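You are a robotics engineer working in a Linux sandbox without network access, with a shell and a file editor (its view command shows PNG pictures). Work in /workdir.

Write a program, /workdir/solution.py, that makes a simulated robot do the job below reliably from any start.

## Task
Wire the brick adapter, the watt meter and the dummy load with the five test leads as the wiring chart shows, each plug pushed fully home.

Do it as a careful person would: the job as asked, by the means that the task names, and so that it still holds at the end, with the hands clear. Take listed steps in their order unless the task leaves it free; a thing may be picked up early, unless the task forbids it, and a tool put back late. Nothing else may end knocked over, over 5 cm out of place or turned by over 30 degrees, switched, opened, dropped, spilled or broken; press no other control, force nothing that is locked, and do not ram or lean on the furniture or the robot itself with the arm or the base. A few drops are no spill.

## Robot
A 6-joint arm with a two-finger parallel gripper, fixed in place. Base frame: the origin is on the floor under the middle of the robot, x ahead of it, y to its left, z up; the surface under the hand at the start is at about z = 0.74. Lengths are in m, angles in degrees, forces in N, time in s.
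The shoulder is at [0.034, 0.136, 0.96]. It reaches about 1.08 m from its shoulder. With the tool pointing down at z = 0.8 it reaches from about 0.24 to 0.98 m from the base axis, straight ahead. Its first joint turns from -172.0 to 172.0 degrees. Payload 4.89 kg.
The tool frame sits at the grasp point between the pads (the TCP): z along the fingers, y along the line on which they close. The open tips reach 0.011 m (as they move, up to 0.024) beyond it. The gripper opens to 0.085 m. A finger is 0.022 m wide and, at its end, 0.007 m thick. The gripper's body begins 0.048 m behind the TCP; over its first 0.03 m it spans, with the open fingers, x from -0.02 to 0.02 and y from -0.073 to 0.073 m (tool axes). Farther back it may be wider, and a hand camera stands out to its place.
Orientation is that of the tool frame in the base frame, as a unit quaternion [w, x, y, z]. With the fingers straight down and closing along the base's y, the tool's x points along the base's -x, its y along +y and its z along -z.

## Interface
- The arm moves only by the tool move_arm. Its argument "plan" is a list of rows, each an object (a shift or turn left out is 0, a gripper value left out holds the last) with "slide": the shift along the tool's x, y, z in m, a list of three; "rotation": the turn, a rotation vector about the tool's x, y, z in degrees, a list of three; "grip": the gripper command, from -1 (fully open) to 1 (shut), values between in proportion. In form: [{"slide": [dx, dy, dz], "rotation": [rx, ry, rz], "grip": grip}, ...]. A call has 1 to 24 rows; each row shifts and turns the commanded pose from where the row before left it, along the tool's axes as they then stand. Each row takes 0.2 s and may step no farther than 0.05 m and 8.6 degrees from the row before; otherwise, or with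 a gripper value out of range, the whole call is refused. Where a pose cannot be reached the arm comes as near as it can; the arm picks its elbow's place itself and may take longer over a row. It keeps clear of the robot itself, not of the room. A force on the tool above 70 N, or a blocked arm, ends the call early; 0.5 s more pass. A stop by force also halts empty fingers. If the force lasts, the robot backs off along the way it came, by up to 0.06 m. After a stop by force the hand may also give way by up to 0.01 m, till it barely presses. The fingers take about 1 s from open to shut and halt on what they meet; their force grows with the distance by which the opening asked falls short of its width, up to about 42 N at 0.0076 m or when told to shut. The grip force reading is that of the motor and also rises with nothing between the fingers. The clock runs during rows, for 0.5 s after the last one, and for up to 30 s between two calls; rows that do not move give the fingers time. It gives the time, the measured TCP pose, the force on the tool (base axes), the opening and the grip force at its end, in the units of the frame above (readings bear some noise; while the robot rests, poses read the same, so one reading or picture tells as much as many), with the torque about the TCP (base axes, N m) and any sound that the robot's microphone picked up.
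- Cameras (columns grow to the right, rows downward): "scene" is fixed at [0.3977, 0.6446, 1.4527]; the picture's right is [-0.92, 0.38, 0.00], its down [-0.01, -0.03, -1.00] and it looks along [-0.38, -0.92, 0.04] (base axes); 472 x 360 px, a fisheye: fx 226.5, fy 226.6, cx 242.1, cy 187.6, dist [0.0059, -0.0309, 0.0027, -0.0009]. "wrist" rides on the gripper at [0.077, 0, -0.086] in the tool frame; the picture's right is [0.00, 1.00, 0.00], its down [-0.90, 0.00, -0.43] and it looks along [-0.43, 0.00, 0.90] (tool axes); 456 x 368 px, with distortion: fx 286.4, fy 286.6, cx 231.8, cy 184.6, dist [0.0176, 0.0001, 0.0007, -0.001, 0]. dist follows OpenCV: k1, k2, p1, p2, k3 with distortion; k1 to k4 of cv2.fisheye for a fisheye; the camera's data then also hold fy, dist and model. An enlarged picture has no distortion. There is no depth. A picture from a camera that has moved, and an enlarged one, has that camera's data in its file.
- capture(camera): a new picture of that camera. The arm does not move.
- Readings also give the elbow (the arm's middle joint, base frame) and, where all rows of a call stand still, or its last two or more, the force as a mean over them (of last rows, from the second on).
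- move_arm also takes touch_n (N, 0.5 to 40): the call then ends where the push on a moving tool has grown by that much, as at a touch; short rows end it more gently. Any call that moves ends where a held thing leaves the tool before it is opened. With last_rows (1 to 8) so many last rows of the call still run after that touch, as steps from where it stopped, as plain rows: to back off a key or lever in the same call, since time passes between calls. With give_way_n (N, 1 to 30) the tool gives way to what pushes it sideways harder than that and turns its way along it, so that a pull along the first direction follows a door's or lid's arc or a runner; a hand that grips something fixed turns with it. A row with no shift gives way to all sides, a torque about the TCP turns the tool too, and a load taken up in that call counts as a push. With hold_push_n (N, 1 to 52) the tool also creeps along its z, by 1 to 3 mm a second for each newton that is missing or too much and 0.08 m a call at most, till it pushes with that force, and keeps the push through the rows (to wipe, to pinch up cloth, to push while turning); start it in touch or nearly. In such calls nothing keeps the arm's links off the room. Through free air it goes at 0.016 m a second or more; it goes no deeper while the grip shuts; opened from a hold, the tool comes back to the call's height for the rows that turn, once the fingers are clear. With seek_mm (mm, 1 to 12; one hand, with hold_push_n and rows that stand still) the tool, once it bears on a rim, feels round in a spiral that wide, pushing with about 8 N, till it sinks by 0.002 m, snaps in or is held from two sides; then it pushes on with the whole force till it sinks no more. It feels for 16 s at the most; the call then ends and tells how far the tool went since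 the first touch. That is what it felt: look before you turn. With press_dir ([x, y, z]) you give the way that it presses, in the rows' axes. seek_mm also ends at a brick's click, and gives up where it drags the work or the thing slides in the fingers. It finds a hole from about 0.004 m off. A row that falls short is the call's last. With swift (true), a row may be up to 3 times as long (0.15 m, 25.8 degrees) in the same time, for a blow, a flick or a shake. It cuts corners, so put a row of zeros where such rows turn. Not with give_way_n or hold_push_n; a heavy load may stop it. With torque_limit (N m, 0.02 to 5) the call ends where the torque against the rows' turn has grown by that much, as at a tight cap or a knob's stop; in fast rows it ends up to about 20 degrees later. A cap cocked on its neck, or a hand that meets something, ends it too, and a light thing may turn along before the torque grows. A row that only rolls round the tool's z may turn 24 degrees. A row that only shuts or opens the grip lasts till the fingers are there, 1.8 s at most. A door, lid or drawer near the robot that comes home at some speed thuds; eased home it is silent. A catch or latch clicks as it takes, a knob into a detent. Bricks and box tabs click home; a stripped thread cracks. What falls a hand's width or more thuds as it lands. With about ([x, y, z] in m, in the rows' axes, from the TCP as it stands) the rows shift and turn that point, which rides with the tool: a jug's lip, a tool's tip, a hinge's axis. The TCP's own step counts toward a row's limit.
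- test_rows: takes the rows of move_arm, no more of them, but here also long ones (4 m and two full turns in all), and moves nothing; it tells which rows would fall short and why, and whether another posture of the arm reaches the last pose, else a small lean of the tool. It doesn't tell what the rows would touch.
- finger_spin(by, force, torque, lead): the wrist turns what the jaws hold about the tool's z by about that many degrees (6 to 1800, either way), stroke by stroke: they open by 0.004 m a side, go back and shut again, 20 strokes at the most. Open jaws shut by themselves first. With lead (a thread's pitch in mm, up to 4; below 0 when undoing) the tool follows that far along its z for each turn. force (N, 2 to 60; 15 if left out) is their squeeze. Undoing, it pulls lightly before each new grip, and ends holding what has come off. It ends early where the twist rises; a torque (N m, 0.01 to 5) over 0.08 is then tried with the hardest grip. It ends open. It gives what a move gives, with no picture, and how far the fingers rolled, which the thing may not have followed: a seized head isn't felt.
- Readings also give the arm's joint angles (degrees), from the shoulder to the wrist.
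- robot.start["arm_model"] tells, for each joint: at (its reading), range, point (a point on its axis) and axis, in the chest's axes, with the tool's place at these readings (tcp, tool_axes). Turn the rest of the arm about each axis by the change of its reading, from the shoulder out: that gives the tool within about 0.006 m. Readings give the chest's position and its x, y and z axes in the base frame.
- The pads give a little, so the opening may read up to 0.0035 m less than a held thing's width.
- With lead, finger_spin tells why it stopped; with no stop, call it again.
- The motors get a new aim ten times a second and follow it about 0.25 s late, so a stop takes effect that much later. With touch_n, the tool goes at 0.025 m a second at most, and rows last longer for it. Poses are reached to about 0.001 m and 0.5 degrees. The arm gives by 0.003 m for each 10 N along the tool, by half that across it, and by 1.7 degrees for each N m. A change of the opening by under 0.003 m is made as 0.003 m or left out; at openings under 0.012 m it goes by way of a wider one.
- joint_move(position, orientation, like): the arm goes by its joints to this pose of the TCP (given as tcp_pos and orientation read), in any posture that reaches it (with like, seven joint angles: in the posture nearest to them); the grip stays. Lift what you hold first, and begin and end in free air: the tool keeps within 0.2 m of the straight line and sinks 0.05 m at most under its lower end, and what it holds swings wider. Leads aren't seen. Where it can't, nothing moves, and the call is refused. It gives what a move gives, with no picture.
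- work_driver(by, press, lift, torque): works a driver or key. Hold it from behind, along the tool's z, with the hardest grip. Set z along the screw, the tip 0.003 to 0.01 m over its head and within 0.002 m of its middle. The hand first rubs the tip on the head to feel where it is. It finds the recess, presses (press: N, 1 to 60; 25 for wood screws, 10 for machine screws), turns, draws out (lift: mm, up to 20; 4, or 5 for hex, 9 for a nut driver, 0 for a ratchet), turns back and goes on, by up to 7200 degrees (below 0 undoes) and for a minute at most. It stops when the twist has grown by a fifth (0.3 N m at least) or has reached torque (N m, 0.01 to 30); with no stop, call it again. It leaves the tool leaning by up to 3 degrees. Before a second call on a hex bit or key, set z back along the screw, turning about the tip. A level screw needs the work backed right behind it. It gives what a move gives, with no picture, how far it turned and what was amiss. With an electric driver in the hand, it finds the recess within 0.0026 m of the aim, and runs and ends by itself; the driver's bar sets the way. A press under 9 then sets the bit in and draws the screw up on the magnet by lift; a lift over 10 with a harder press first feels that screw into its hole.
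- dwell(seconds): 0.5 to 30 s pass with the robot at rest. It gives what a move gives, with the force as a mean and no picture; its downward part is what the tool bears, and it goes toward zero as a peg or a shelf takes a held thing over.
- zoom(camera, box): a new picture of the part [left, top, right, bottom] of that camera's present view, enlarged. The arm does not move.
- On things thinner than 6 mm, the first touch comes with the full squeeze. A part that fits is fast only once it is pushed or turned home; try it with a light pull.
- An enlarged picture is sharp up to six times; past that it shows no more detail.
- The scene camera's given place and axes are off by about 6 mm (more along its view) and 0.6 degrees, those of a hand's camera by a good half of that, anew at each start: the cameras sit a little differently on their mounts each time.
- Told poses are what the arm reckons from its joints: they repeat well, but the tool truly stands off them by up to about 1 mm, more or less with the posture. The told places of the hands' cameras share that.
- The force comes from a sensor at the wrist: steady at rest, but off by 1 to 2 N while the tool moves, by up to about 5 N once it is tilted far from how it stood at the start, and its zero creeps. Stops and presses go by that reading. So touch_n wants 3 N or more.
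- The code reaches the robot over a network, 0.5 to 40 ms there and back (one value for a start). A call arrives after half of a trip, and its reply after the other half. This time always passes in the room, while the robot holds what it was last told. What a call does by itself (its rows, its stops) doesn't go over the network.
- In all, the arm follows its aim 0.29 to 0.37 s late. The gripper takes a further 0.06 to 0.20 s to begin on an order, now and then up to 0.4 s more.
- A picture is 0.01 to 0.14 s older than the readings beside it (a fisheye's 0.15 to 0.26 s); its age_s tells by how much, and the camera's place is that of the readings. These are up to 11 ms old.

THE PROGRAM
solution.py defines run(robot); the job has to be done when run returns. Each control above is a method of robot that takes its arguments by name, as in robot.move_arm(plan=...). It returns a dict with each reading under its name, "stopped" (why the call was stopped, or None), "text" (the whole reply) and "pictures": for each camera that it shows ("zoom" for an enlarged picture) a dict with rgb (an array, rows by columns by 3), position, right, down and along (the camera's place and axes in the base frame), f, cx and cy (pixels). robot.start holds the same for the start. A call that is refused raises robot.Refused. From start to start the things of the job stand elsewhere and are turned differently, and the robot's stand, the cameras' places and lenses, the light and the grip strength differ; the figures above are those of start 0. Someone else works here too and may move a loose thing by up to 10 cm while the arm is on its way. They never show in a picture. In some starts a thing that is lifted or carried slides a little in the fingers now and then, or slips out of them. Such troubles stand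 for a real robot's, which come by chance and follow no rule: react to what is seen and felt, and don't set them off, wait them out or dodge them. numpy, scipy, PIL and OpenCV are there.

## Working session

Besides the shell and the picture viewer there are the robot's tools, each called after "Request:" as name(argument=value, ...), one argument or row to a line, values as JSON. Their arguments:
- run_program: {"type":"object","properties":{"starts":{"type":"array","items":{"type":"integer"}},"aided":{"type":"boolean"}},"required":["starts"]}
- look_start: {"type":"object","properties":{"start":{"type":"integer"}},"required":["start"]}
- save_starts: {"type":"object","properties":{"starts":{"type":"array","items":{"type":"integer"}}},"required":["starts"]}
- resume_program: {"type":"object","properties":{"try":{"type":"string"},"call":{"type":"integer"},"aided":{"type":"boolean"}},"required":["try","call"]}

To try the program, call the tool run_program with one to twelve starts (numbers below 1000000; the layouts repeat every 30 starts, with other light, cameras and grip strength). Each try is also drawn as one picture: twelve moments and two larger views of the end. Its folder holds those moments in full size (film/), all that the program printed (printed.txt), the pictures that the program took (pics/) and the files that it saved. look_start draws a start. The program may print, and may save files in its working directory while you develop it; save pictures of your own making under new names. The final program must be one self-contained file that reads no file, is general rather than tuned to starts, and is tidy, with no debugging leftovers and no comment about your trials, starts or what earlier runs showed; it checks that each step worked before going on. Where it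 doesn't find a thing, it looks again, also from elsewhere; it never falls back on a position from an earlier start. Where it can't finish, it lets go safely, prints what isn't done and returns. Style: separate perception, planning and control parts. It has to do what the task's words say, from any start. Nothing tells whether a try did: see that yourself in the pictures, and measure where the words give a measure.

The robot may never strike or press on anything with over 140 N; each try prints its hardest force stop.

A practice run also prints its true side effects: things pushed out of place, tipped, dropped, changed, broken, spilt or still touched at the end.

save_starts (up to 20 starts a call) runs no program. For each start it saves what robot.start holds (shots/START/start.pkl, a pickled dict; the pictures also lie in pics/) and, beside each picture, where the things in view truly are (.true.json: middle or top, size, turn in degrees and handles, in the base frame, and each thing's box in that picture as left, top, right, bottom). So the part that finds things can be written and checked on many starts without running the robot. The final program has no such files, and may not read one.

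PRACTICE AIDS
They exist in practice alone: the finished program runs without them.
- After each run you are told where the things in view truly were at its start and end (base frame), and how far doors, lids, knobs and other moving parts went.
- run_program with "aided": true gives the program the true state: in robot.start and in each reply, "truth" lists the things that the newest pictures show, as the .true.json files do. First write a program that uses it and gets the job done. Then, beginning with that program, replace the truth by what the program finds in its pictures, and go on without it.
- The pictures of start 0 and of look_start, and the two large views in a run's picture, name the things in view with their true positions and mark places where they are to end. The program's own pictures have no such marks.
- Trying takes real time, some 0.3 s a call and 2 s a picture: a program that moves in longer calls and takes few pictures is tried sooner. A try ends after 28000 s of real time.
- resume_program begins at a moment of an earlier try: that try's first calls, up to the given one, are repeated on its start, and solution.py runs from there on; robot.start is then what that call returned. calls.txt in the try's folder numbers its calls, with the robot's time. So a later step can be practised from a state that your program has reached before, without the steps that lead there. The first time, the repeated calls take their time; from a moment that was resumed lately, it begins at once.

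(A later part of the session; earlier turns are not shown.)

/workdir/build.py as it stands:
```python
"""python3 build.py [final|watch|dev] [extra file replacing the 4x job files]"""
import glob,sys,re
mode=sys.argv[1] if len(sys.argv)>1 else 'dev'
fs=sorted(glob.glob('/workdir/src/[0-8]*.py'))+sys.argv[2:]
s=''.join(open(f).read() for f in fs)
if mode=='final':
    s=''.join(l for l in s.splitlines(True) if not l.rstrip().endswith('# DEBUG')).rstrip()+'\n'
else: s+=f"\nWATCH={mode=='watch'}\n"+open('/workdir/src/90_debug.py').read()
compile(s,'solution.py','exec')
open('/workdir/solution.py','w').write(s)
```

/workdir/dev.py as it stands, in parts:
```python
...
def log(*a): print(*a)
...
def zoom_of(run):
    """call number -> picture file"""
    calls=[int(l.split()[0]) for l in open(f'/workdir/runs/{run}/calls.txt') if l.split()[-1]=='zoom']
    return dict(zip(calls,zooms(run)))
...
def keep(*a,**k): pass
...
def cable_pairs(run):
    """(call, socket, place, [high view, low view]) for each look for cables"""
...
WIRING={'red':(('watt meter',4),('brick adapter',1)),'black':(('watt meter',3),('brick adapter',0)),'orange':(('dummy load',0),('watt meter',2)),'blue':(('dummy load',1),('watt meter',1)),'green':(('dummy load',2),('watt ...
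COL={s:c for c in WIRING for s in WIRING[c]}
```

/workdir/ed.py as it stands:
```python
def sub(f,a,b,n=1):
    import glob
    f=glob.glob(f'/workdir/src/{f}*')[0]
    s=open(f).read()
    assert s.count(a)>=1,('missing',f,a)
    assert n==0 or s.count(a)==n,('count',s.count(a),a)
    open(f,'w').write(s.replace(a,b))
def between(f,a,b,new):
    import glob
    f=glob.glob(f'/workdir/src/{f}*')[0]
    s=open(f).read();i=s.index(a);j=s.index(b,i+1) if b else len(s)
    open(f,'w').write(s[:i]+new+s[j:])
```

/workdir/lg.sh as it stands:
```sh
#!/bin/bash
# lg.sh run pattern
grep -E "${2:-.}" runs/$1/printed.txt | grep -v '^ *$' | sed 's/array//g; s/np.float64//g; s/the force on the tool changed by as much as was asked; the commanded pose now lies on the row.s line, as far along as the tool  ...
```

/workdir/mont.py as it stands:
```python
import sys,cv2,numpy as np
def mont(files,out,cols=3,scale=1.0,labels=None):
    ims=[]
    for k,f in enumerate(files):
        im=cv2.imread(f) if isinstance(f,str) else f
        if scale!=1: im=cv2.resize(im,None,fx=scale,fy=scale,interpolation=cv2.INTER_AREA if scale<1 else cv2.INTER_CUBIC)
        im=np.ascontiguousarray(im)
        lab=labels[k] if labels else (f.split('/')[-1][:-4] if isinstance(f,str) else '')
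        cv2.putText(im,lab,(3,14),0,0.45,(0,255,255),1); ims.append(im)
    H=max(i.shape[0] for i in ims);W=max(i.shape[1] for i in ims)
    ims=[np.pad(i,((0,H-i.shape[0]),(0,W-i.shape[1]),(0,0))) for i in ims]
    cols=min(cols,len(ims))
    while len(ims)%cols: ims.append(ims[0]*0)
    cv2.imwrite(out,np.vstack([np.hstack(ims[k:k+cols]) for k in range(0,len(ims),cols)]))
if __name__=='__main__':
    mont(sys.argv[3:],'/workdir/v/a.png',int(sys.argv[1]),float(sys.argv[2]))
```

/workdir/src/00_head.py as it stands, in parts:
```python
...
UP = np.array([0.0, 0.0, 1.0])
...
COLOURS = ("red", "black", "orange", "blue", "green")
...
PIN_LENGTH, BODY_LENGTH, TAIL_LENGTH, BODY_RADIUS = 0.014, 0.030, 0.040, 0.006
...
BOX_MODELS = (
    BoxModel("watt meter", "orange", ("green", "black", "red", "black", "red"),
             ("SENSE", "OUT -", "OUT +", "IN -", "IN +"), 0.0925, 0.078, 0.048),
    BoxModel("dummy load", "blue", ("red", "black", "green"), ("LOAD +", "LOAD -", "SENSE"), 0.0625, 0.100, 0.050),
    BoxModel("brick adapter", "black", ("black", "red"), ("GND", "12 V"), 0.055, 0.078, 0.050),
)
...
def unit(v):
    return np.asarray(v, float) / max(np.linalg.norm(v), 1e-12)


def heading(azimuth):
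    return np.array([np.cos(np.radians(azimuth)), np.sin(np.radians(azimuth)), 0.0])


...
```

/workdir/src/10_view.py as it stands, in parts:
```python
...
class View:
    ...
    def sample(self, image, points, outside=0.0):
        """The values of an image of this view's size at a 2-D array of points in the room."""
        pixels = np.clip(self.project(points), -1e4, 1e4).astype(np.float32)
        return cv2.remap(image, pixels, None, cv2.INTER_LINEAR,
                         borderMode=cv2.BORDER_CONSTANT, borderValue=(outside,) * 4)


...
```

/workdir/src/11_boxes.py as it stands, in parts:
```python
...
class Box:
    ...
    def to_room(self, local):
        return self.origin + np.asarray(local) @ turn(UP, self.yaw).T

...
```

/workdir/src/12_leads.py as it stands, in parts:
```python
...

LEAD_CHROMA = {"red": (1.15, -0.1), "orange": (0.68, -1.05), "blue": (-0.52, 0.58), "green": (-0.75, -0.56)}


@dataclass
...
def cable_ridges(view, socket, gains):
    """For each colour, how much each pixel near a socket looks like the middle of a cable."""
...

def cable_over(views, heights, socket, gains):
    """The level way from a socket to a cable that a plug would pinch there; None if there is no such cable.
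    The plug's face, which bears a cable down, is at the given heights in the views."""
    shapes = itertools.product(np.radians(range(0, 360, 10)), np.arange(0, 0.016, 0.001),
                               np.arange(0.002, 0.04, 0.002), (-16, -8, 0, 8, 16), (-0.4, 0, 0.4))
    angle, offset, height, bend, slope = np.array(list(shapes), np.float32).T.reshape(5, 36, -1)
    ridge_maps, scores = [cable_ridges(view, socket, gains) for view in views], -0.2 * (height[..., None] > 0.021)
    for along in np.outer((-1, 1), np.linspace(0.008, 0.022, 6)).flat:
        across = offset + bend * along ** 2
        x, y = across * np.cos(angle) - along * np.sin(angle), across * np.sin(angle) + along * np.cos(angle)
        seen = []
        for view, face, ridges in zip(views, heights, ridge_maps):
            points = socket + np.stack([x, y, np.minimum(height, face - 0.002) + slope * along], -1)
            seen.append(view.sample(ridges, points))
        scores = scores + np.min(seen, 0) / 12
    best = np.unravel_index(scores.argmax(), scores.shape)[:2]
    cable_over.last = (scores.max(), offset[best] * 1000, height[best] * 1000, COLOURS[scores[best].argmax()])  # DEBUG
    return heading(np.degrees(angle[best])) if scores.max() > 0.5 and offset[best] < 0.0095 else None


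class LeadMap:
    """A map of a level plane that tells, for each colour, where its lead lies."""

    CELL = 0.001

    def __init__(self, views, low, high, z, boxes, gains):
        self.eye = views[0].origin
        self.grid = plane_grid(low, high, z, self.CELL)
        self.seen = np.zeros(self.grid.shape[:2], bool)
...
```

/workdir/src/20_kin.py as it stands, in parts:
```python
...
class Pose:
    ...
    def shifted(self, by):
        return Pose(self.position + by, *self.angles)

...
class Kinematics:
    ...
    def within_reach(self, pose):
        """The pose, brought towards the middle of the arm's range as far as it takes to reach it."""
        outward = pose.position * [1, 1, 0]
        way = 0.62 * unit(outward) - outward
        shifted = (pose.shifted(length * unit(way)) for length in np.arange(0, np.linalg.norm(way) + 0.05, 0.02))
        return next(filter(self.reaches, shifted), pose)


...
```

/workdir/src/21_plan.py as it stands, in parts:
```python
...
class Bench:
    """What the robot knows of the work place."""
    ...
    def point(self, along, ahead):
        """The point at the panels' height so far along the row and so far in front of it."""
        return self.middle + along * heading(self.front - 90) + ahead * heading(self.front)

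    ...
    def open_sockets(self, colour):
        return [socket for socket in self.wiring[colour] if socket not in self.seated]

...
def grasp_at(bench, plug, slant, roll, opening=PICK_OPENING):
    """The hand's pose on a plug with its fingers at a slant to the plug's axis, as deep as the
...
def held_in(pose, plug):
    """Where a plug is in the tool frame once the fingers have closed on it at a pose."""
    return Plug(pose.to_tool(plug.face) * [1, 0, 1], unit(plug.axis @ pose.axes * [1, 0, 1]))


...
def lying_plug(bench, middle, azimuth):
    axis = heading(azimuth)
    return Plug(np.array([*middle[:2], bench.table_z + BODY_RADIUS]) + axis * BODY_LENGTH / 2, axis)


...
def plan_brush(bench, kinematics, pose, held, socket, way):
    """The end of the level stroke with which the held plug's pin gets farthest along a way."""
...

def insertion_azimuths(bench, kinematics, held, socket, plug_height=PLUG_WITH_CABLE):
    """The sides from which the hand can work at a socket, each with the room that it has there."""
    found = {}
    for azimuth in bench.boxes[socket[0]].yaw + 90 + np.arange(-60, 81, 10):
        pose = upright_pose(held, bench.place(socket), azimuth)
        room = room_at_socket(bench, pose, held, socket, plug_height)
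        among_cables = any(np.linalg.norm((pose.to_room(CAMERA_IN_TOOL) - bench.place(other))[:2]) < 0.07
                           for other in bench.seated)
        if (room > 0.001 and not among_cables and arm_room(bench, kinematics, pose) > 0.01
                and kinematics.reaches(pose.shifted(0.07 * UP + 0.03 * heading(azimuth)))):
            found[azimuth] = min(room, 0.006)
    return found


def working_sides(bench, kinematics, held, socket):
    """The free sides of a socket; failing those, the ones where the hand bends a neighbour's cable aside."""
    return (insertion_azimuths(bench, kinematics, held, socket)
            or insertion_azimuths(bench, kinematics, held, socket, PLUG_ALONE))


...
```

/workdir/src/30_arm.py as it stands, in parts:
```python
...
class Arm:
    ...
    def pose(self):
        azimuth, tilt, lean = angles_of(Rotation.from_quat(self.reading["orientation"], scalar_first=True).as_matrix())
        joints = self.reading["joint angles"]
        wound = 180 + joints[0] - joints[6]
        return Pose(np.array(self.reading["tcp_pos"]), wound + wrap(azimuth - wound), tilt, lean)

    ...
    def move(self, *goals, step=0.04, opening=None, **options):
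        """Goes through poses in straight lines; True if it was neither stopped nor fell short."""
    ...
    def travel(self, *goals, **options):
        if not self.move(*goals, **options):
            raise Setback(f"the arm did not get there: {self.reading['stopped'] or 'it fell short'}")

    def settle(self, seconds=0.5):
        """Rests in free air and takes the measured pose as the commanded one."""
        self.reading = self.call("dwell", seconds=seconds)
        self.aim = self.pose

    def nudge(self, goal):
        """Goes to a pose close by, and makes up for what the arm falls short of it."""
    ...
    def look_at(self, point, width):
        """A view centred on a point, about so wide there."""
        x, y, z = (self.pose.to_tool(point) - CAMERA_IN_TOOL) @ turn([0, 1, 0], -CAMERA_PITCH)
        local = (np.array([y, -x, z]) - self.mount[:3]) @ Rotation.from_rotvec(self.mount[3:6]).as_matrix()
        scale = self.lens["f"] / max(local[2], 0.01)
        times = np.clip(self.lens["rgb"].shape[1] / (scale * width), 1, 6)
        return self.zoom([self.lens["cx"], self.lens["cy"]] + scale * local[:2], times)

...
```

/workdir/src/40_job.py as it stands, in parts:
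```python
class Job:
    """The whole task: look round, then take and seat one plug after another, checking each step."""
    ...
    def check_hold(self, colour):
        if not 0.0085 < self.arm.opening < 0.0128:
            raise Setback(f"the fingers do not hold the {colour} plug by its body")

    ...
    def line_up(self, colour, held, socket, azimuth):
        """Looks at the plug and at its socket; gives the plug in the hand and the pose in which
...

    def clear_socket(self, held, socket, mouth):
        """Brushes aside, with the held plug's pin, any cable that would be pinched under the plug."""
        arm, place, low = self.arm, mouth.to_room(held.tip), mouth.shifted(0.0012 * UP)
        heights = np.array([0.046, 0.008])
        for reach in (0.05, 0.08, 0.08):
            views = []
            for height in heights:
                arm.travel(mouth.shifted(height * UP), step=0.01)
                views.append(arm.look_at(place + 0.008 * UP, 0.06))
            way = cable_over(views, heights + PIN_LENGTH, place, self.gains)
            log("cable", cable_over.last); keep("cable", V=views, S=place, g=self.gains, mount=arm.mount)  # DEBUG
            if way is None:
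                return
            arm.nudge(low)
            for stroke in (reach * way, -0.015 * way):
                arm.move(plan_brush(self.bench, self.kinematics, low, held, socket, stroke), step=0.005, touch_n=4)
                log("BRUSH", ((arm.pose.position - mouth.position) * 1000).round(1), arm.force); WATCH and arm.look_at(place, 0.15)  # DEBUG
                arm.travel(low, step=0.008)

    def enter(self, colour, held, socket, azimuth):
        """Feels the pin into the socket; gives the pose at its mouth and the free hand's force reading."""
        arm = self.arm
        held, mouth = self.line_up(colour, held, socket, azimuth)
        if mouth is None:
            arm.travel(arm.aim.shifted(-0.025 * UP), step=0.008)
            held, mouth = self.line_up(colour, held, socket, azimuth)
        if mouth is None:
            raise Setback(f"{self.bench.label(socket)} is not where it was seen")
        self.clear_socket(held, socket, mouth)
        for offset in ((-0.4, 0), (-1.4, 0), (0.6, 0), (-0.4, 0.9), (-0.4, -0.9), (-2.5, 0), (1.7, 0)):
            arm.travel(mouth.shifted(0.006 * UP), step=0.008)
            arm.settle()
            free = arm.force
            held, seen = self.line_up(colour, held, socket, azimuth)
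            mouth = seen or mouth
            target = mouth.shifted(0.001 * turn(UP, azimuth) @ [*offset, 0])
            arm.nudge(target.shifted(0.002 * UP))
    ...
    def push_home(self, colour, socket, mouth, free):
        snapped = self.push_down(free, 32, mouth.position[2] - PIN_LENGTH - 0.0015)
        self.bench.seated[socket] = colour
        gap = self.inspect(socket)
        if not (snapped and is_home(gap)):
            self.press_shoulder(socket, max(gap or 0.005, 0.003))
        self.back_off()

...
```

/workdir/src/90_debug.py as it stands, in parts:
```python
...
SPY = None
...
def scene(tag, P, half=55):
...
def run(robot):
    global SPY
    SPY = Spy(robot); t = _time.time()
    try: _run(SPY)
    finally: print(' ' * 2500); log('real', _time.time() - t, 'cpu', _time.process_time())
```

View /workdir/v/a.png

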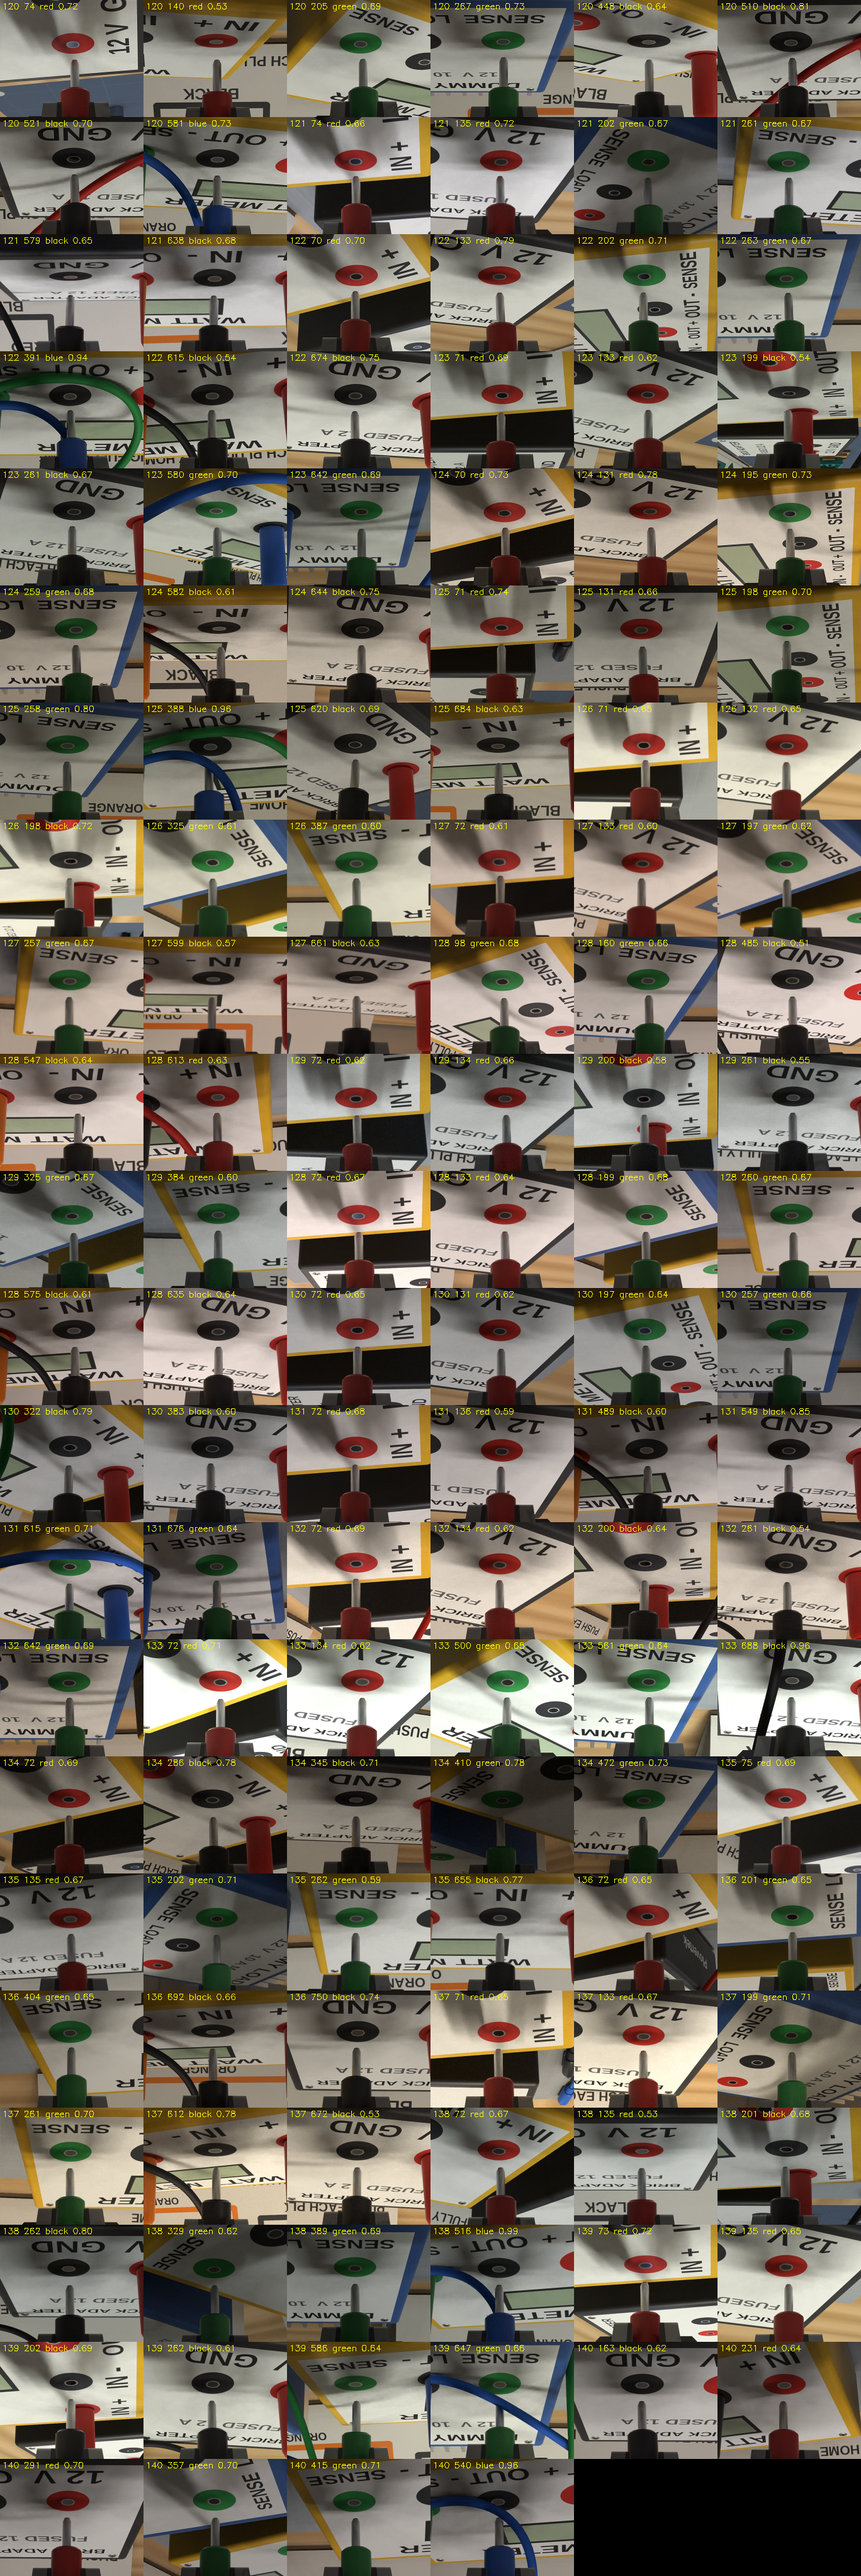

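```bash
cd /workdir && cat > mk6.py <<'E'
"""mk6.py run call body.py -> e6.py : resume an insertion of a final-build run (call = first cable look)"""
from dev import *
run,n=sys.argv[1],int(sys.argv[2])
d,P=cable_pairs(run)
sock=[s for m,s,*_ in P if m==n][0]
st=dict(d,seated={s:COL[s] for m,s,*_ in P if m<n and s!=sock},wiring=WIRING)
open('e6.py','w').write(f'''

def run(robot):
    import pickle
    d = pickle.loads({pickle.dumps(st)!r})
    job = Job(robot); job.arm.mount = d['mount']; job.gains = d['g']
    job.bench = Bench({{n: Box([m for m in BOX_MODELS if m.name == n][0], b['origin'], b['yaw']) for n, b in d['B'].items()}}, d['z'], d['wiring'], d['seated'])
    arm, bench, socket, colour = job.arm, job.bench, {sock!r}, {COL[sock]!r}
    arm.settle(); azimuth = arm.pose.azimuth
    plug = lying_plug(bench, bench.point(0, 0.2), bench.front)
    held = held_in(grasp_at(bench, plug, 40, 0)[0], plug)
'''+open(sys.argv[3]).read())
print(sock,st['seated'])
E
cat > b1.py <<'E'
    held, mouth = job.line_up(colour, held, socket, azimuth)
    place = mouth.to_room(held.tip); low = mouth.shifted(.0012*UP)
    def snap(tag):
        cv2.imwrite(f"w{SPY.n:04d}_{tag}.jpg", arm.look_at(place+.01*UP, 0.16).picture['rgb'][:,:,::-1]); scene(tag, place+[-.05,0,.04], 36)
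    print(azimuth, working_sides(bench, job.kinematics, held, socket))
    snap('hover')
    arm.travel(mouth.shifted(.008*UP), step=.01); arm.nudge(low); snap('low')
    arm.move(low.shifted(.05*heading(azimuth)), step=.005); snap('fwd')
    arm.travel(low, step=.008); snap('back')
    arm.move(low.shifted(.09*heading(azimuth)), step=.005)
    arm.travel(low, step=.008); snap('back2')
    arm.travel(low.shifted(.04*UP), low.shifted(.2*UP+[-.05,0,0]), low.shifted(.12*UP-.05*heading(azimuth)), step=.02); snap('high')
    arm.travel(low.shifted(.03*UP-.05*heading(azimuth)), low.shifted(.03*UP), step=.02); arm.travel(low.shifted(.003*UP), step=.01); snap('relaid')
E
python3 mk6.py 020_start140 540 b1.py && python3 build.py watch e6.py
```

```text
('watt meter', 1) {('watt meter', 3): 'black', ('brick adapter', 0): 'black', ('watt meter', 4): 'red', ('brick adapter', 1): 'red', ('dummy load', 2): 'green', ('watt meter', 0): 'green', ('dummy load', 1): 'blue'}
```

Request:
resume_program(
  try="020_start140",
  call=534,
)

```text
start 140: the program ran to its end; ended at 627 s after 30 calls; force stops 0; side effects: tr blue lead a is still touched; picture: runs/021_start140/film.png
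truly, at the start (base frame, m): red test lead middle [0.836, 0.268, 0.743]; red banana plug middle [1.023, 0.268, 0.746], turned 90.0 degrees; red banana plug middle [0.65, 0.258, 0.746], turned 97.0 degrees; black test lead middle [0.708, 0.188, 0.743]; black banana plug middle [0.895, 0.186, 0.746], turned 89.0 degrees; black banana plug middle [0.521, 0.19, 0.746], turned 89.0 degrees; orange test lead middle [0.677, 0.339, 0.743]; orange banana plug middle [0.49, 0.347, 0.746], turned 88.0 degrees; blue test lead middle [0.796, 0.213, 0.743]; blue banana plug middle [0.983, 0.215, 0.746], turned 91.0 degrees; blue banana plug middle [0.609, 0.211, 0.746], turned 91.0 degrees; green test lead middle [0.651, 0.277, 0.743]; green banana plug middle [0.837, 0.293, 0.746], turned 95.0 degrees; green banana plug middle [0.465, 0.259, 0.746], turned 95.0 degrees; dummy load middle [0.544, 0.074, 0.765], turned 172.0 degrees; watt meter middle [0.732, 0.098, 0.764], turned -175.0 degrees
truly, at the end (base frame, m): red test lead middle [0.825, 0.088, 0.856]; red banana plug middle [0.8, 0.125, 0.801], turned 7.0 degrees; black test lead middle [0.831, 0.055, 0.866]; black banana plug middle [0.765, 0.122, 0.801], turned 105.0 degrees; orange test lead middle [0.677, 0.339, 0.743]; orange banana plug middle [0.49, 0.347, 0.746], turned 88.0 degrees; blue test lead middle [0.643, 0.067, 0.855]; blue banana plug middle [0.696, 0.117, 0.819], turned 62.0 degrees; blue banana plug middle [0.548, 0.107, 0.803], turned 95.0 degrees; green test lead middle [0.652, 0.057, 0.851]; green banana plug middle [0.66, 0.114, 0.801], turned 107.0 degrees; green banana plug middle [0.583, 0.102, 0.803], turned 84.0 degrees; watt meter middle [0.732, 0.097, 0.764], turned -175.0 degrees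; dummy load middle [0.544, 0.074, 0.765], turned 172.0 degrees; brick adapter middle [0.908, 0.065, 0.765], turned -178.0 degrees; wiring chart middle [0.776, -0.152, 0.873], turned 178.0 degrees
                                                                                                                                                                                                                                                                                                                                                                                                                                                                                                                                                                                                                                                                                                                                                                                                                                                                                                                                                                                                                                                                                                                                                                                                                                                                                                                                                                                                                                                                                                                                                                                                                                                                                                                                                                                                                                                                                                                                                                                                                                                                                                                                                                                                                                                                                           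                                                                                                                                                                                                                                                                      
[30 627s] real 53.3013 cpu 2.5201
```

```bash
cd /workdir && R=$(ls -d runs/* | tail -1); echo $R; python3 mont.py 4 0.62 $(ls $R/[ws]0*.jpg | sort -t/ -k3.2)
```

```text
runs/021_start140
```

View /workdir/v/a.png

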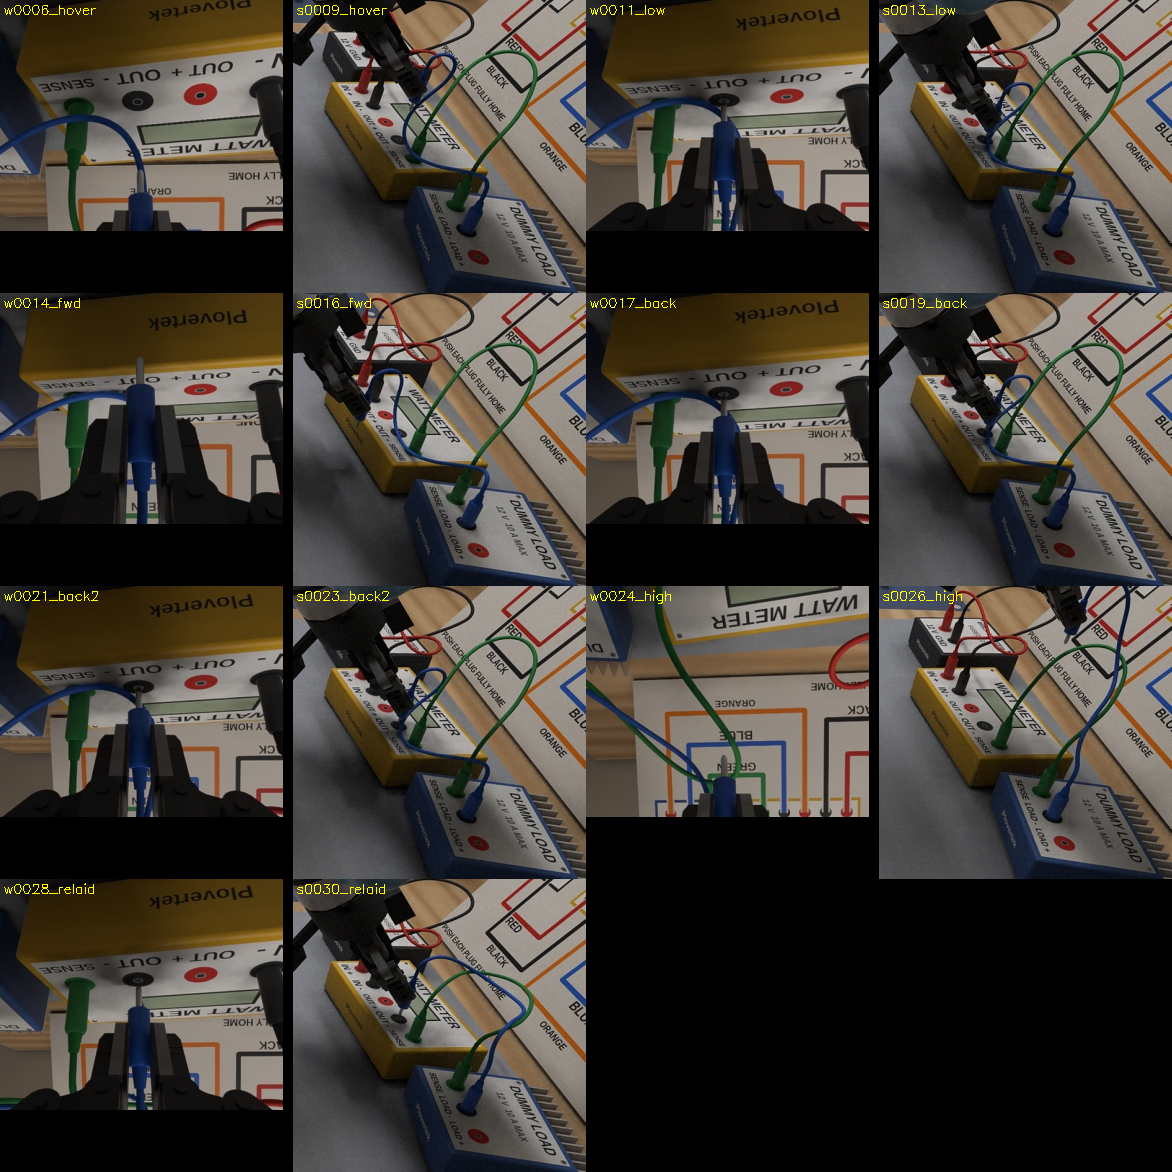

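```bash
cd /workdir && python3 - <<'E'
from ed import *
between('12','def cable_over(','class LeadMap','''def cable_scores(views, faces, socket, gains):
    """Courses that a cable could take past a socket, as their ways from it, offsets and heights; and how
    well each shows in all views, by colour. A plug's face, which bears a cable down, is so high in each view."""
    shapes = itertools.product(np.radians(range(0, 360, 10)), np.arange(0, 0.016, 0.001),
                               np.arange(0.002, 0.04, 0.002), (-16, -8, 0, 8, 16), (-0.4, 0, 0.4))
    angle, offset, height, bend, slope = np.array(list(shapes), np.float32).T.reshape(5, 36, -1)
    ridge_maps, scores = [cable_ridges(view, socket, gains) for view in views], -0.2 * (height[..., None] > 0.021)
    for along in np.outer((-1, 1), np.linspace(0.008, 0.022, 6)).flat:
        across = offset + bend * along ** 2
        x, y = across * np.cos(angle) - along * np.sin(angle), across * np.sin(angle) + along * np.cos(angle)
        seen = []
        for view, face, ridges in zip(views, faces, ridge_maps):
            points = socket + np.stack([x, y, np.minimum(height, face - 0.002) + slope * along], -1)
            seen.append(view.sample(ridges, points))
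        scores = scores + np.min(seen, 0) / 12
    return np.degrees(angle).ravel(), offset.ravel(), scores.reshape(-1, len(COLOURS))


def cable_over(views, faces, socket, gains):
    """The level way from a socket to a cable at rest that a plug would pinch there; None if there is none."""
    ways, offsets, scores = cable_scores(views, faces, socket, gains)
    best = scores.max(1).argmax()
    cable_over.last = (scores.max(), offsets[best] * 1000, COLOURS[scores[best].argmax()])  # DEBUG
    return heading(ways[best]) if scores.max() > 0.5 and offsets[best] < PINCH_RADIUS else None


def loop_hangs_over(view, face, socket, colour, gains):
    """Whether the held plug's own cable, which moves with the hand, may hang between it and a socket."""
    _, offsets, scores = cable_scores([view], [face], socket, gains)
    loop_hangs_over.last = scores[offsets < PINCH_RADIUS, COLOURS.index(colour)].max()  # DEBUG
    return scores[offsets < PINCH_RADIUS, COLOURS.index(colour)].max() > (0.86 if colour == "black" else 0.8)


''')
sub('12','as their ways from it, offsets and heights; and how\n    well each','as their azimuths and offsets from it; and how\n    well each')
sub('12','"green": (-0.75, -0.56)}\n','"green": (-0.75, -0.56)}\nPINCH_RADIUS = 0.0095\n')
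sub('21','def insertion_azimuths(','''def plan_arch(bench, kinematics, mouth, colour):
    """A way up that draws the slack out of the held plug's cable, and a way down that arches it to the back."""
    anchor, back = bench.anchor(colour), -heading(bench.front)
    span = np.zeros(3) if anchor is None else anchor - bench.place(bench.open_sockets(colour)[0])
    top = max(0.0, np.linalg.norm(span) - 0.09) * unit(span) + 0.2 * UP
    return ([kinematics.within_reach(mouth.shifted(offset)) for offset in way]
            for way in ((0.06 * UP, top), (0.12 * UP + 0.05 * back, 0.05 * UP + 0.03 * back)))


def insertion_azimuths(''')
between('40','    def clear_socket(','    def enter(','''    def brush(self, held, socket, mouth, way):
        """Sweeps the held plug's pin over the panel, along a way from its socket and back."""
        arm, low = self.arm, mouth.shifted(0.0012 * UP)
        arm.nudge(low)
        for stroke in (way, -0.015 * unit(way)):
            arm.move(plan_brush(self.bench, self.kinematics, low, held, socket, stroke), step=0.005, touch_n=4)
            log("BRUSH", ((arm.pose.position - mouth.position) * 1000).round(1), arm.force)  # DEBUG
            arm.travel(low, step=0.008)

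    def clear_socket(self, colour, held, socket, mouth):
        """Gets any cable that would be pinched under the plug out of its way."""
        arm, place = self.arm, mouth.to_room(held.tip)
        heights = np.array([0.046, 0.008])
        for attempt in range(5):
            views, faces = [], heights + PIN_LENGTH
            for height in heights:
                arm.travel(mouth.shifted(height * UP), step=0.01)
                views.append(arm.look_at(place + 0.008 * UP, 0.06))
            way = cable_over(views, faces, place, self.gains)
            log("cable", cable_over.last); keep("cable", V=views, S=place, g=self.gains, mount=arm.mount); scene("low", place + [-.03, 0, .04], 40)  # DEBUG
            if attempt in (0, 2) and loop_hangs_over(views[-1], faces[-1], place, colour, self.gains):
                up, down = plan_arch(self.bench, self.kinematics, mouth, colour)
                arm.move(*up, step=0.01, touch_n=6)
                log("ARCH", loop_hangs_over.last, arm.force)  # DEBUG
                arm.travel(*down, step=0.02)
                self.check_hold(colour)
            elif way is not None:
                self.brush(held, socket, mouth, (0.08 if attempt else 0.05) * way)
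            else:
                return

''')
sub('40','self.clear_socket(held, socket, mouth)','self.clear_socket(colour, held, socket, mouth)')
E
cat > t12.py <<'E'
from dev import *
for r in sorted(glob.glob('runs/0'+sys.argv[1]+'_start*')):
    r=os.path.basename(r); d,P=cable_pairs(r)
    for n,s,p,V in P:
        h=loop_hangs_over(V[1],.022,p,COL[s],d['g'])
        if loop_hangs_over.last>.74: print(r,n,COL[s],round(loop_hangs_over.last,2),h)
E
(python3 t12.py 19 & python3 t12.py 20; wait)
cat > b2.py <<'E'
    mouth, free = job.enter(colour, held, socket, azimuth)
    job.push_home(colour, socket, mouth, free)
E
python3 mk6.py 020_start140 540 b2.py && python3 build.py watch e6.py
```

```text
019_start120 510 black 0.81 False
019_start122 133 red 0.79 False
019_start122 391 blue 0.94 True
019_start122 674 black 0.75 False
019_start124 131 red 0.78 False
019_start124 644 black 0.75 False
019_start125 71 red 0.74 False
019_start125 258 green 0.8 True
019_start125 388 blue 0.96 True
020_start130 322 black 0.79 False
020_start131 549 black 0.85 False
020_start133 688 black 0.96 True
020_start134 286 black 0.78 False
020_start134 410 green 0.78 False
020_start135 655 black 0.77 False
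020_start137 612 black 0.78 False
020_start138 262 black 0.8 False
020_start138 516 blue 0.99 True
020_start140 540 blue 0.96 True
('watt meter', 1) {('watt meter', 3): 'black', ('brick adapter', 0): 'black', ('watt meter', 4): 'red', ('brick adapter', 1): 'red', ('dummy load', 2): 'green', ('watt meter', 0): 'green', ('dummy load', 1): 'blue'}
```

Request:
resume_program(
  try="020_start140",
  call=534,
)

```text
start 140: the program ran to its end; ended at 646 s after 42 calls; force stops 0; side effects: none; picture: runs/022_start140/film.png
truly, at the start (base frame, m): red test lead middle [0.836, 0.268, 0.743]; red banana plug middle [1.023, 0.268, 0.746], turned 90.0 degrees; red banana plug middle [0.65, 0.258, 0.746], turned 97.0 degrees; black test lead middle [0.708, 0.188, 0.743]; black banana plug middle [0.895, 0.186, 0.746], turned 89.0 degrees; black banana plug middle [0.521, 0.19, 0.746], turned 89.0 degrees; orange test lead middle [0.677, 0.339, 0.743]; orange banana plug middle [0.49, 0.347, 0.746], turned 88.0 degrees; blue test lead middle [0.796, 0.213, 0.743]; blue banana plug middle [0.983, 0.215, 0.746], turned 91.0 degrees; blue banana plug middle [0.609, 0.211, 0.746], turned 91.0 degrees; green test lead middle [0.651, 0.277, 0.743]; green banana plug middle [0.837, 0.293, 0.746], turned 95.0 degrees; green banana plug middle [0.465, 0.259, 0.746], turned 95.0 degrees; dummy load middle [0.544, 0.074, 0.765], turned 172.0 degrees; watt meter middle [0.732, 0.098, 0.764], turned -175.0 degrees
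truly, at the end (base frame, m): red test lead middle [0.825, 0.088, 0.856]; red banana plug middle [0.8, 0.125, 0.801], turned 7.0 degrees; black test lead middle [0.831, 0.055, 0.866]; black banana plug middle [0.89, 0.086, 0.803], turned 69.0 degrees; black banana plug middle [0.765, 0.122, 0.801], turned 104.0 degrees; orange test lead middle [0.677, 0.339, 0.743]; orange banana plug middle [0.49, 0.347, 0.746], turned 88.0 degrees; blue test lead middle [0.641, 0.066, 0.842]; blue banana plug middle [0.695, 0.116, 0.801], turned 62.0 degrees; blue banana plug middle [0.548, 0.107, 0.803], turned 95.0 degrees; green test lead middle [0.652, 0.058, 0.836]; green banana plug middle [0.66, 0.114, 0.801], turned 107.0 degrees; green banana plug middle [0.583, 0.102, 0.803], turned 83.0 degrees; watt meter middle [0.732, 0.097, 0.764], turned -175.0 degrees; dummy load middle [0.544, 0.074, 0.765], turned 172.0 degrees; brick adapter middle [0.908, 0.065, 0.765], turned -178.0 degrees
                                                                                                                                                                                                                                                                                                                                                                                                                                                                                                                                                                                                                                                                                                                                                                                                                                                                                                                                                                                                                                                                                                                                                                                                                                                                                                                                                                                                                                                       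                                                                                                                                                                                                                                                                                                                                                                                                                                                                                                                                                                                                                                                                                                                                                                                                                                                                                                                                                                                                                                                                                                           
[42 646s] real 84.1007 cpu 6.104
```

```bash
cd /workdir && R=$(ls -d runs/* | tail -1); ./lg.sh $(basename $R) 'cable|ARCH|BRUSH|GAP|stop|held'; python3 - <<'E'
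from dev import *
R=sorted(glob.glob('runs/*'))[-1]
d,P=cable_pairs('020_start133'); Z=zoom_of('020_start133')
print([(n,s) for n,s,*_ in P])
n0=[n for n,s,*_ in P if s==('watt meter',3)][0]
ks=[k for k in Z if n0-5<k<n0+75]; print(ks)
ks=ks[:1]+ks[5:13]+ks[-1:]
fs=sorted(glob.glob(R+'/s0*.jpg'))
mont(fs+[Z[k] for k in ks],'v/a.png',4,.62,['']*len(fs)+[str(k) for k in ks])
E
```

```text
[5 602s] held [16.84 1.45 49.39] [39.2 -0.9] 0.78 None
[10 606s] cable ((0.41894152434542775), np.float32(5.0), 'black')
[13 616s] ARCH 0.9699 [ 0.2 0.2 -2.7]
[18 622s] cable ((0.42185651254840195), np.float32(5.0), 'black')
[24 625s] held [16.41 1.39 48.95] [38.6 -0.6] 0.77 None
[41 644s] GAP blue ('watt meter', 1) 0.0002 True None
[(72, ('watt meter', 4)), (134, ('brick adapter', 1)), (201, ('watt meter', 3)), (283, ('watt meter', 3)), (371, ('dummy load', 0)), (434, ('watt meter', 2)), (500, ('watt meter', 0)), (561, ('dummy load', 2)), (625, ('watt meter', 1)), (688, ('brick adapter', 0)), (748, ('dummy load', 1))]
[197, 198, 199, 201, 203, 206, 207, 208, 209, 238, 247, 248, 249, 250, 251, 252, 253, 256, 259, 262]
```

View /workdir/v/a.png

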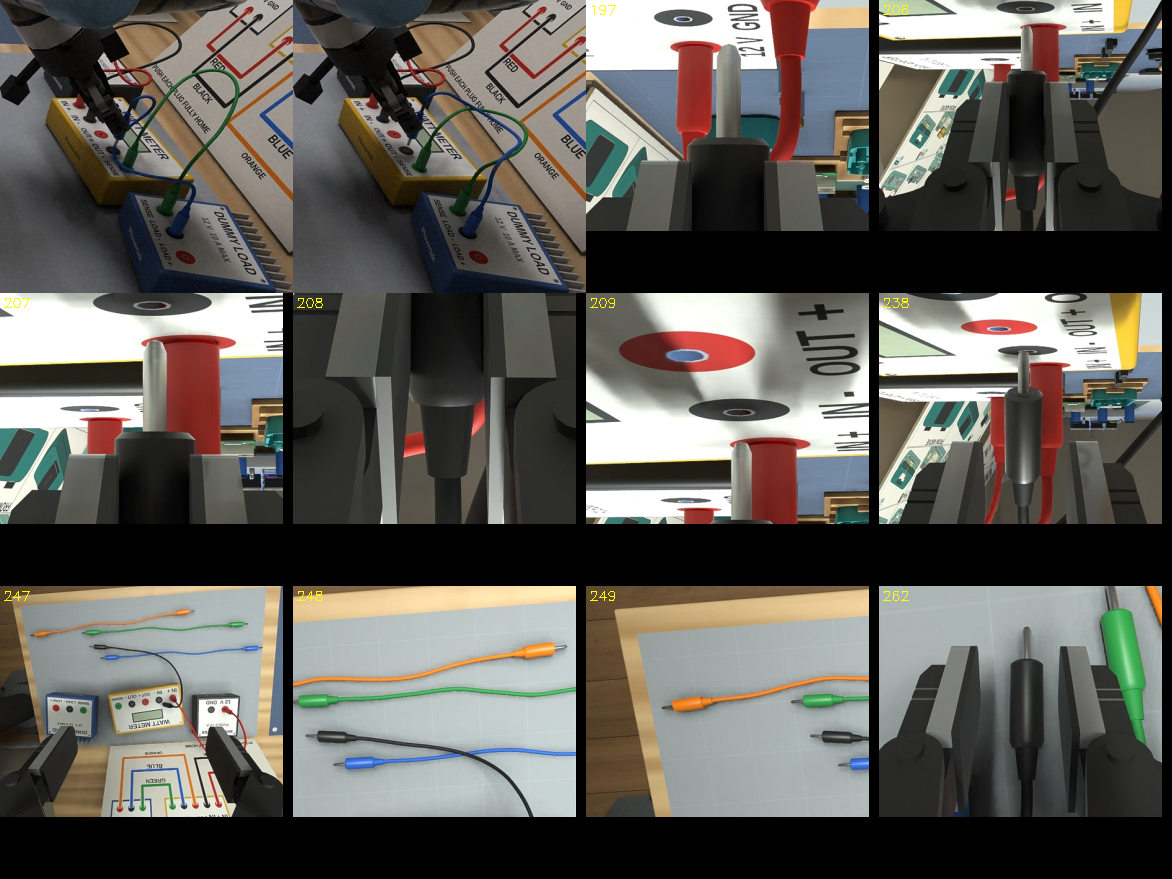

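```bash
cd /workdir && python3 - <<'E'
from ed import *
sub('12','> (0.86 if colour == "black" else 0.8)','> 0.84')
sub('90',"print(' ' * 2500); ","print(' ' * 2000); ")
E
sed -n 205,246p runs/020_start133/calls.txt | tr '\n' ';'; python3 mk6.py 020_start133 201 b2.py && python3 build.py watch e6.py
```

```text
205 217.3 s dwell;206 217.3 s zoom;207 217.3 s zoom;208 217.3 s zoom;209 219.1 s zoom;210 220.0 s move_arm;211 221.1 s move_arm;212 222.2 s move_arm;213 223.2 s move_arm;214 224.3 s move_arm;215 225.4 s move_arm;216 226.5 s move_arm;217 227.6 s move_arm;218 228.7 s move_arm;219 229.7 s move_arm;220 230.7 s move_arm;221 231.8 s move_arm;222 233.0 s move_arm;223 234.1 s move_arm;224 235.2 s move_arm;225 236.1 s move_arm;226 237.3 s move_arm;227 238.4 s move_arm;228 239.4 s move_arm;229 240.5 s move_arm;230 241.6 s move_arm;231 242.8 s move_arm;232 243.9 s move_arm;233 245.4 s move_arm;234 246.4 s move_arm;235 247.3 s move_arm;236 248.4 s move_arm;237 249.7 s move_arm;238 249.7 s zoom;239 253.2 s move_arm;240 255.3 s move_arm;241 256.8 s move_arm;242 257.8 s dwell;243 259.1 s move_arm;244 261.0 s move_arm;245 262.8 s move_arm;246 263.8 s dwell;('watt meter', 3) {('watt meter', 4): 'red', ('brick adapter', 1): 'red'}
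```

Request:
resume_program(
  try="020_start133",
  call=195,
  aided=true,
)

```text
start 133: the program crashed; ended at 220 s after 18 calls; force stops 0; side effects: tr black lead b is still touched; picture: runs/023_start133/film.png
truly, at the start (base frame, m): red test lead middle [0.768, 0.26, 0.743]; red banana plug middle [0.955, 0.26, 0.746], turned 90.0 degrees; red banana plug middle [0.581, 0.26, 0.746], turned 90.0 degrees; black test lead middle [0.812, 0.183, 0.743]; black banana plug middle [0.999, 0.188, 0.746], turned 91.0 degrees; black banana plug middle [0.625, 0.178, 0.746], turned 91.0 degrees; orange test lead middle [0.698, 0.317, 0.743]; orange banana plug middle [0.885, 0.33, 0.746], turned 94.0 degrees; orange banana plug middle [0.512, 0.304, 0.746], turned 94.0 degrees; blue test lead middle [0.874, 0.231, 0.743]; blue banana plug middle [0.687, 0.232, 0.746], turned 90.0 degrees; green test lead middle [0.833, 0.295, 0.743]; green banana plug middle [0.646, 0.298, 0.746], turned 89.0 degrees; dummy load middle [0.573, 0.076, 0.765], turned 170.0 degrees
truly, at the end (base frame, m): red test lead middle [0.913, 0.062, 0.884]; red banana plug middle [0.974, 0.082, 0.803], turned 86.0 degrees; red banana plug middle [0.842, 0.12, 0.801], turned 77.0 degrees; black test lead middle [0.796, 0.176, 0.788]; black banana plug middle [0.665, 0.262, 0.746], turned 63.0 degrees; black banana plug middle [0.807, 0.118, 0.821], turned 107.0 degrees; orange test lead middle [0.698, 0.317, 0.743]; orange banana plug middle [0.511, 0.303, 0.746], turned 94.0 degrees; blue test lead middle [0.874, 0.231, 0.743]; blue banana plug middle [1.061, 0.23, 0.746], turned 90.0 degrees; blue banana plug middle [0.687, 0.232, 0.746], turned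 90.0 degrees; green test lead middle [0.833, 0.294, 0.743]; green banana plug middle [1.02, 0.291, 0.746], turned 89.0 degrees; green banana plug middle [0.646, 0.298, 0.746], turned 89.0 degrees; watt meter middle [0.775, 0.092, 0.764], turned -175.0 degrees; brick adapter middle [0.956, 0.061, 0.765], turned 178.0 degrees
                                                                                                                                                                                                                                                                                                                                                                                                                                                                                                                                                                                                                                                                                                                                                                                                                                                                                                                                                                                                                                                                                                                                                                                                                                                                                                                                                                                                                                                                                                                                                                                                                                                                                                          
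[18 218s] real 18.1741 cpu 5.0761
Traceback (most recent call last):
  File "solution.py", line 1944, in run
    try: _run(SPY)
         ~~~~^^^^^
  File "solution.py", line 1900, in run
    mouth, free = job.enter(colour, held, socket, azimuth)
                  ~~~~~~~~~^^^^^^^^^^^^^^^^^^^^^^^^^^^^^^^
  File "solution.py", line 1718, in enter
    held, seen = self.line_up(colour, held, socket, azimuth)
                 ~~~~~~~~~~~~^^^^^^^^^^^^^^^^^^^^^^^^^^^^^^^
  File "solution.py", line 1670, in line_up
    raise Setback(f"the {colour} plug has turned in the fingers")
<run_path>.Setback: the black plug has turned in the fingers
```

```bash
cd /workdir && R=$(ls -d runs/* | tail -1); ./lg.sh $(basename $R) .
```

```text
[5 211s] held [21.77 -1.4 37.92] [57.2 -0.2] 0.66 ('err', ([0.0014, 0.0012, 0.0011]), 107.0, 6)
[6 211s] socket (([-0.25, 0.46, 0. ]), True)
[10 215s] cable ((0.20605502696707845), np.float32(8.0), 'red')
[17 218s] held [23.91 -1.57 35.16] [60.8 -0.2] 0.74 ('err', ([0.0035, 0.0013, 0.0007]), 107.0, 1)
[18 218s] socket (([-0.94, 0.44, 0. ]), True)
[18 218s] real 18.1741 cpu 5.0761
Traceback (most recent call last):
 File "solution.py", line 1944, in run
 try: _run(SPY)
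 ~~~~^^^^^
 File "solution.py", line 1900, in run
 mouth, free = job.enter(colour, held, socket, azimuth)
 ~~~~~~~~~^^^^^^^^^^^^^^^^^^^^^^^^^^^^^^^
 File "solution.py", line 1718, in enter
 held, seen = self.line_up(colour, held, socket, azimuth)
 ~~~~~~~~~~~~^^^^^^^^^^^^^^^^^^^^^^^^^^^^^^^
 File "solution.py", line 1670, in line_up
 raise Setback(f"the {colour} plug has turned in the fingers")
<run_path>.Setback: the black plug has turned in the fingers
```

```bash
cd /workdir && python3 - <<'E'
import re,glob,numpy as np
sl=[];pk={}
for f in sorted(glob.glob('runs/01[478]_*/printed.txt')):
    last=None;cur=[];snap=False
    for l in open(f):
        m=re.search(r'held \[.*?\] \[ *([-\d.]+)',l)
        if m: last=float(m[1])
        if 'entered' in l: sl.append(last);cur=[];snap=False
        m=re.search(r'push ([-\d.]+) \[(.*)\]',l)
        if m and not snap: cur.append((float(m[1]),float(m[2].split()[2])))
        if 'heard' in l and 'snap' in l and not snap and cur: snap=True; pk.setdefault(f[5:16],[]).append(cur[-1])
print(np.histogram(sl,range(20,66,3)))
for k,v in pk.items(): v=np.array(v); print(k,v[:,0].min(),v[:,1].max(),end=' | ')
E
./lg.sh 018_start40 'feel|push|entered|heard' | head -16
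```

```text
(array([  0,   0,   0,   0,   0,  20, 206,  28,  29,   1,   9,   5,   0,
         0,   0]), array([20, 23, 26, 29, 32, 35, 38, 41, 44, 47, 50, 53, 56, 59, 62, 65]))
014_start0/ 2.7 20.9 | 014_start1/ 3.2 15.4 | 014_start12 3.1 20.4 | 014_start3/ 3.0 20.7 | 014_start4/ 3.4 18.0 | 014_start5/ 4.1 24.3 | 014_start6/ 5.9 22.8 | 014_start7/ 2.7 14.5 | 014_start8/ 4.2 24.1 | 014_start9/ 2.9 21.8 | 017_start14 2.6 21.5 | 017_start16 2.7 20.4 | 017_start17 4.0 19.2 | 017_start18 2.6 20.6 | 017_start19 3.1 16.6 | 017_start22 4.7 20.4 | 017_start23 2.9 19.1 | 017_start25 4.6 18.1 | 017_start26 2.5 15.4 | 017_start27 3.7 26.5 | 017_start28 5.4 23.1 | 017_start29 1.1 29.4 | 018_start29 3.6 24.2 | 018_start32 5.1 23.7 | 018_start40 3.8 17.6 | 018_start50 1.5 18.8 | 018_start51 4.9 19.2 | 018_start53 2.7 21.8 | 018_start54 2.4 18.9 | 018_start59 0.0 24.8 | [84 84s] feel [ 0.5 -0.5 1.7] [-0.1 0.3 -0.3]
[85 86s] feel [ 0.5 0.3 -0.6] [-0.6 0.4 0.3]
[86 87s] feel [-0.2 -0. -2.7] [0.2 0.7 0.9]
[87 88s] feel [-0.3 0.1 -4.3] [0.3 0.5 2.8]
[88 89s] feel [-0.4 0.1 -7.1] [0.1 0.2 2. ]
[88 89s] entered (-0.4, 0)
[88 89s] push 8.4 [0.1 0.2 2. ]
[89 90s] push 7.3 [-0.3 0.5 4.4]
[90 91s] push 6.0 [-1.2 0.2 8. ]
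[91 92s] heard snap
[91 92s] push 2.7 [-0.8 0.4 8.9]
[92 93s] push 1.2 [-0.9 0.7 11.2]
[93 94s] push 1.1 [-2.1 0.4 15.2]
[144 147s] feel [-0. -0.2 2.5] [-0.1 -0.3 0.2]
[145 148s] feel [-0.3 -0.3 0.2] [ 0.2 -0.5 0.3]
[146 150s] feel [-0.1 -0.3 -1.8] [0. 0. 0.1]
```

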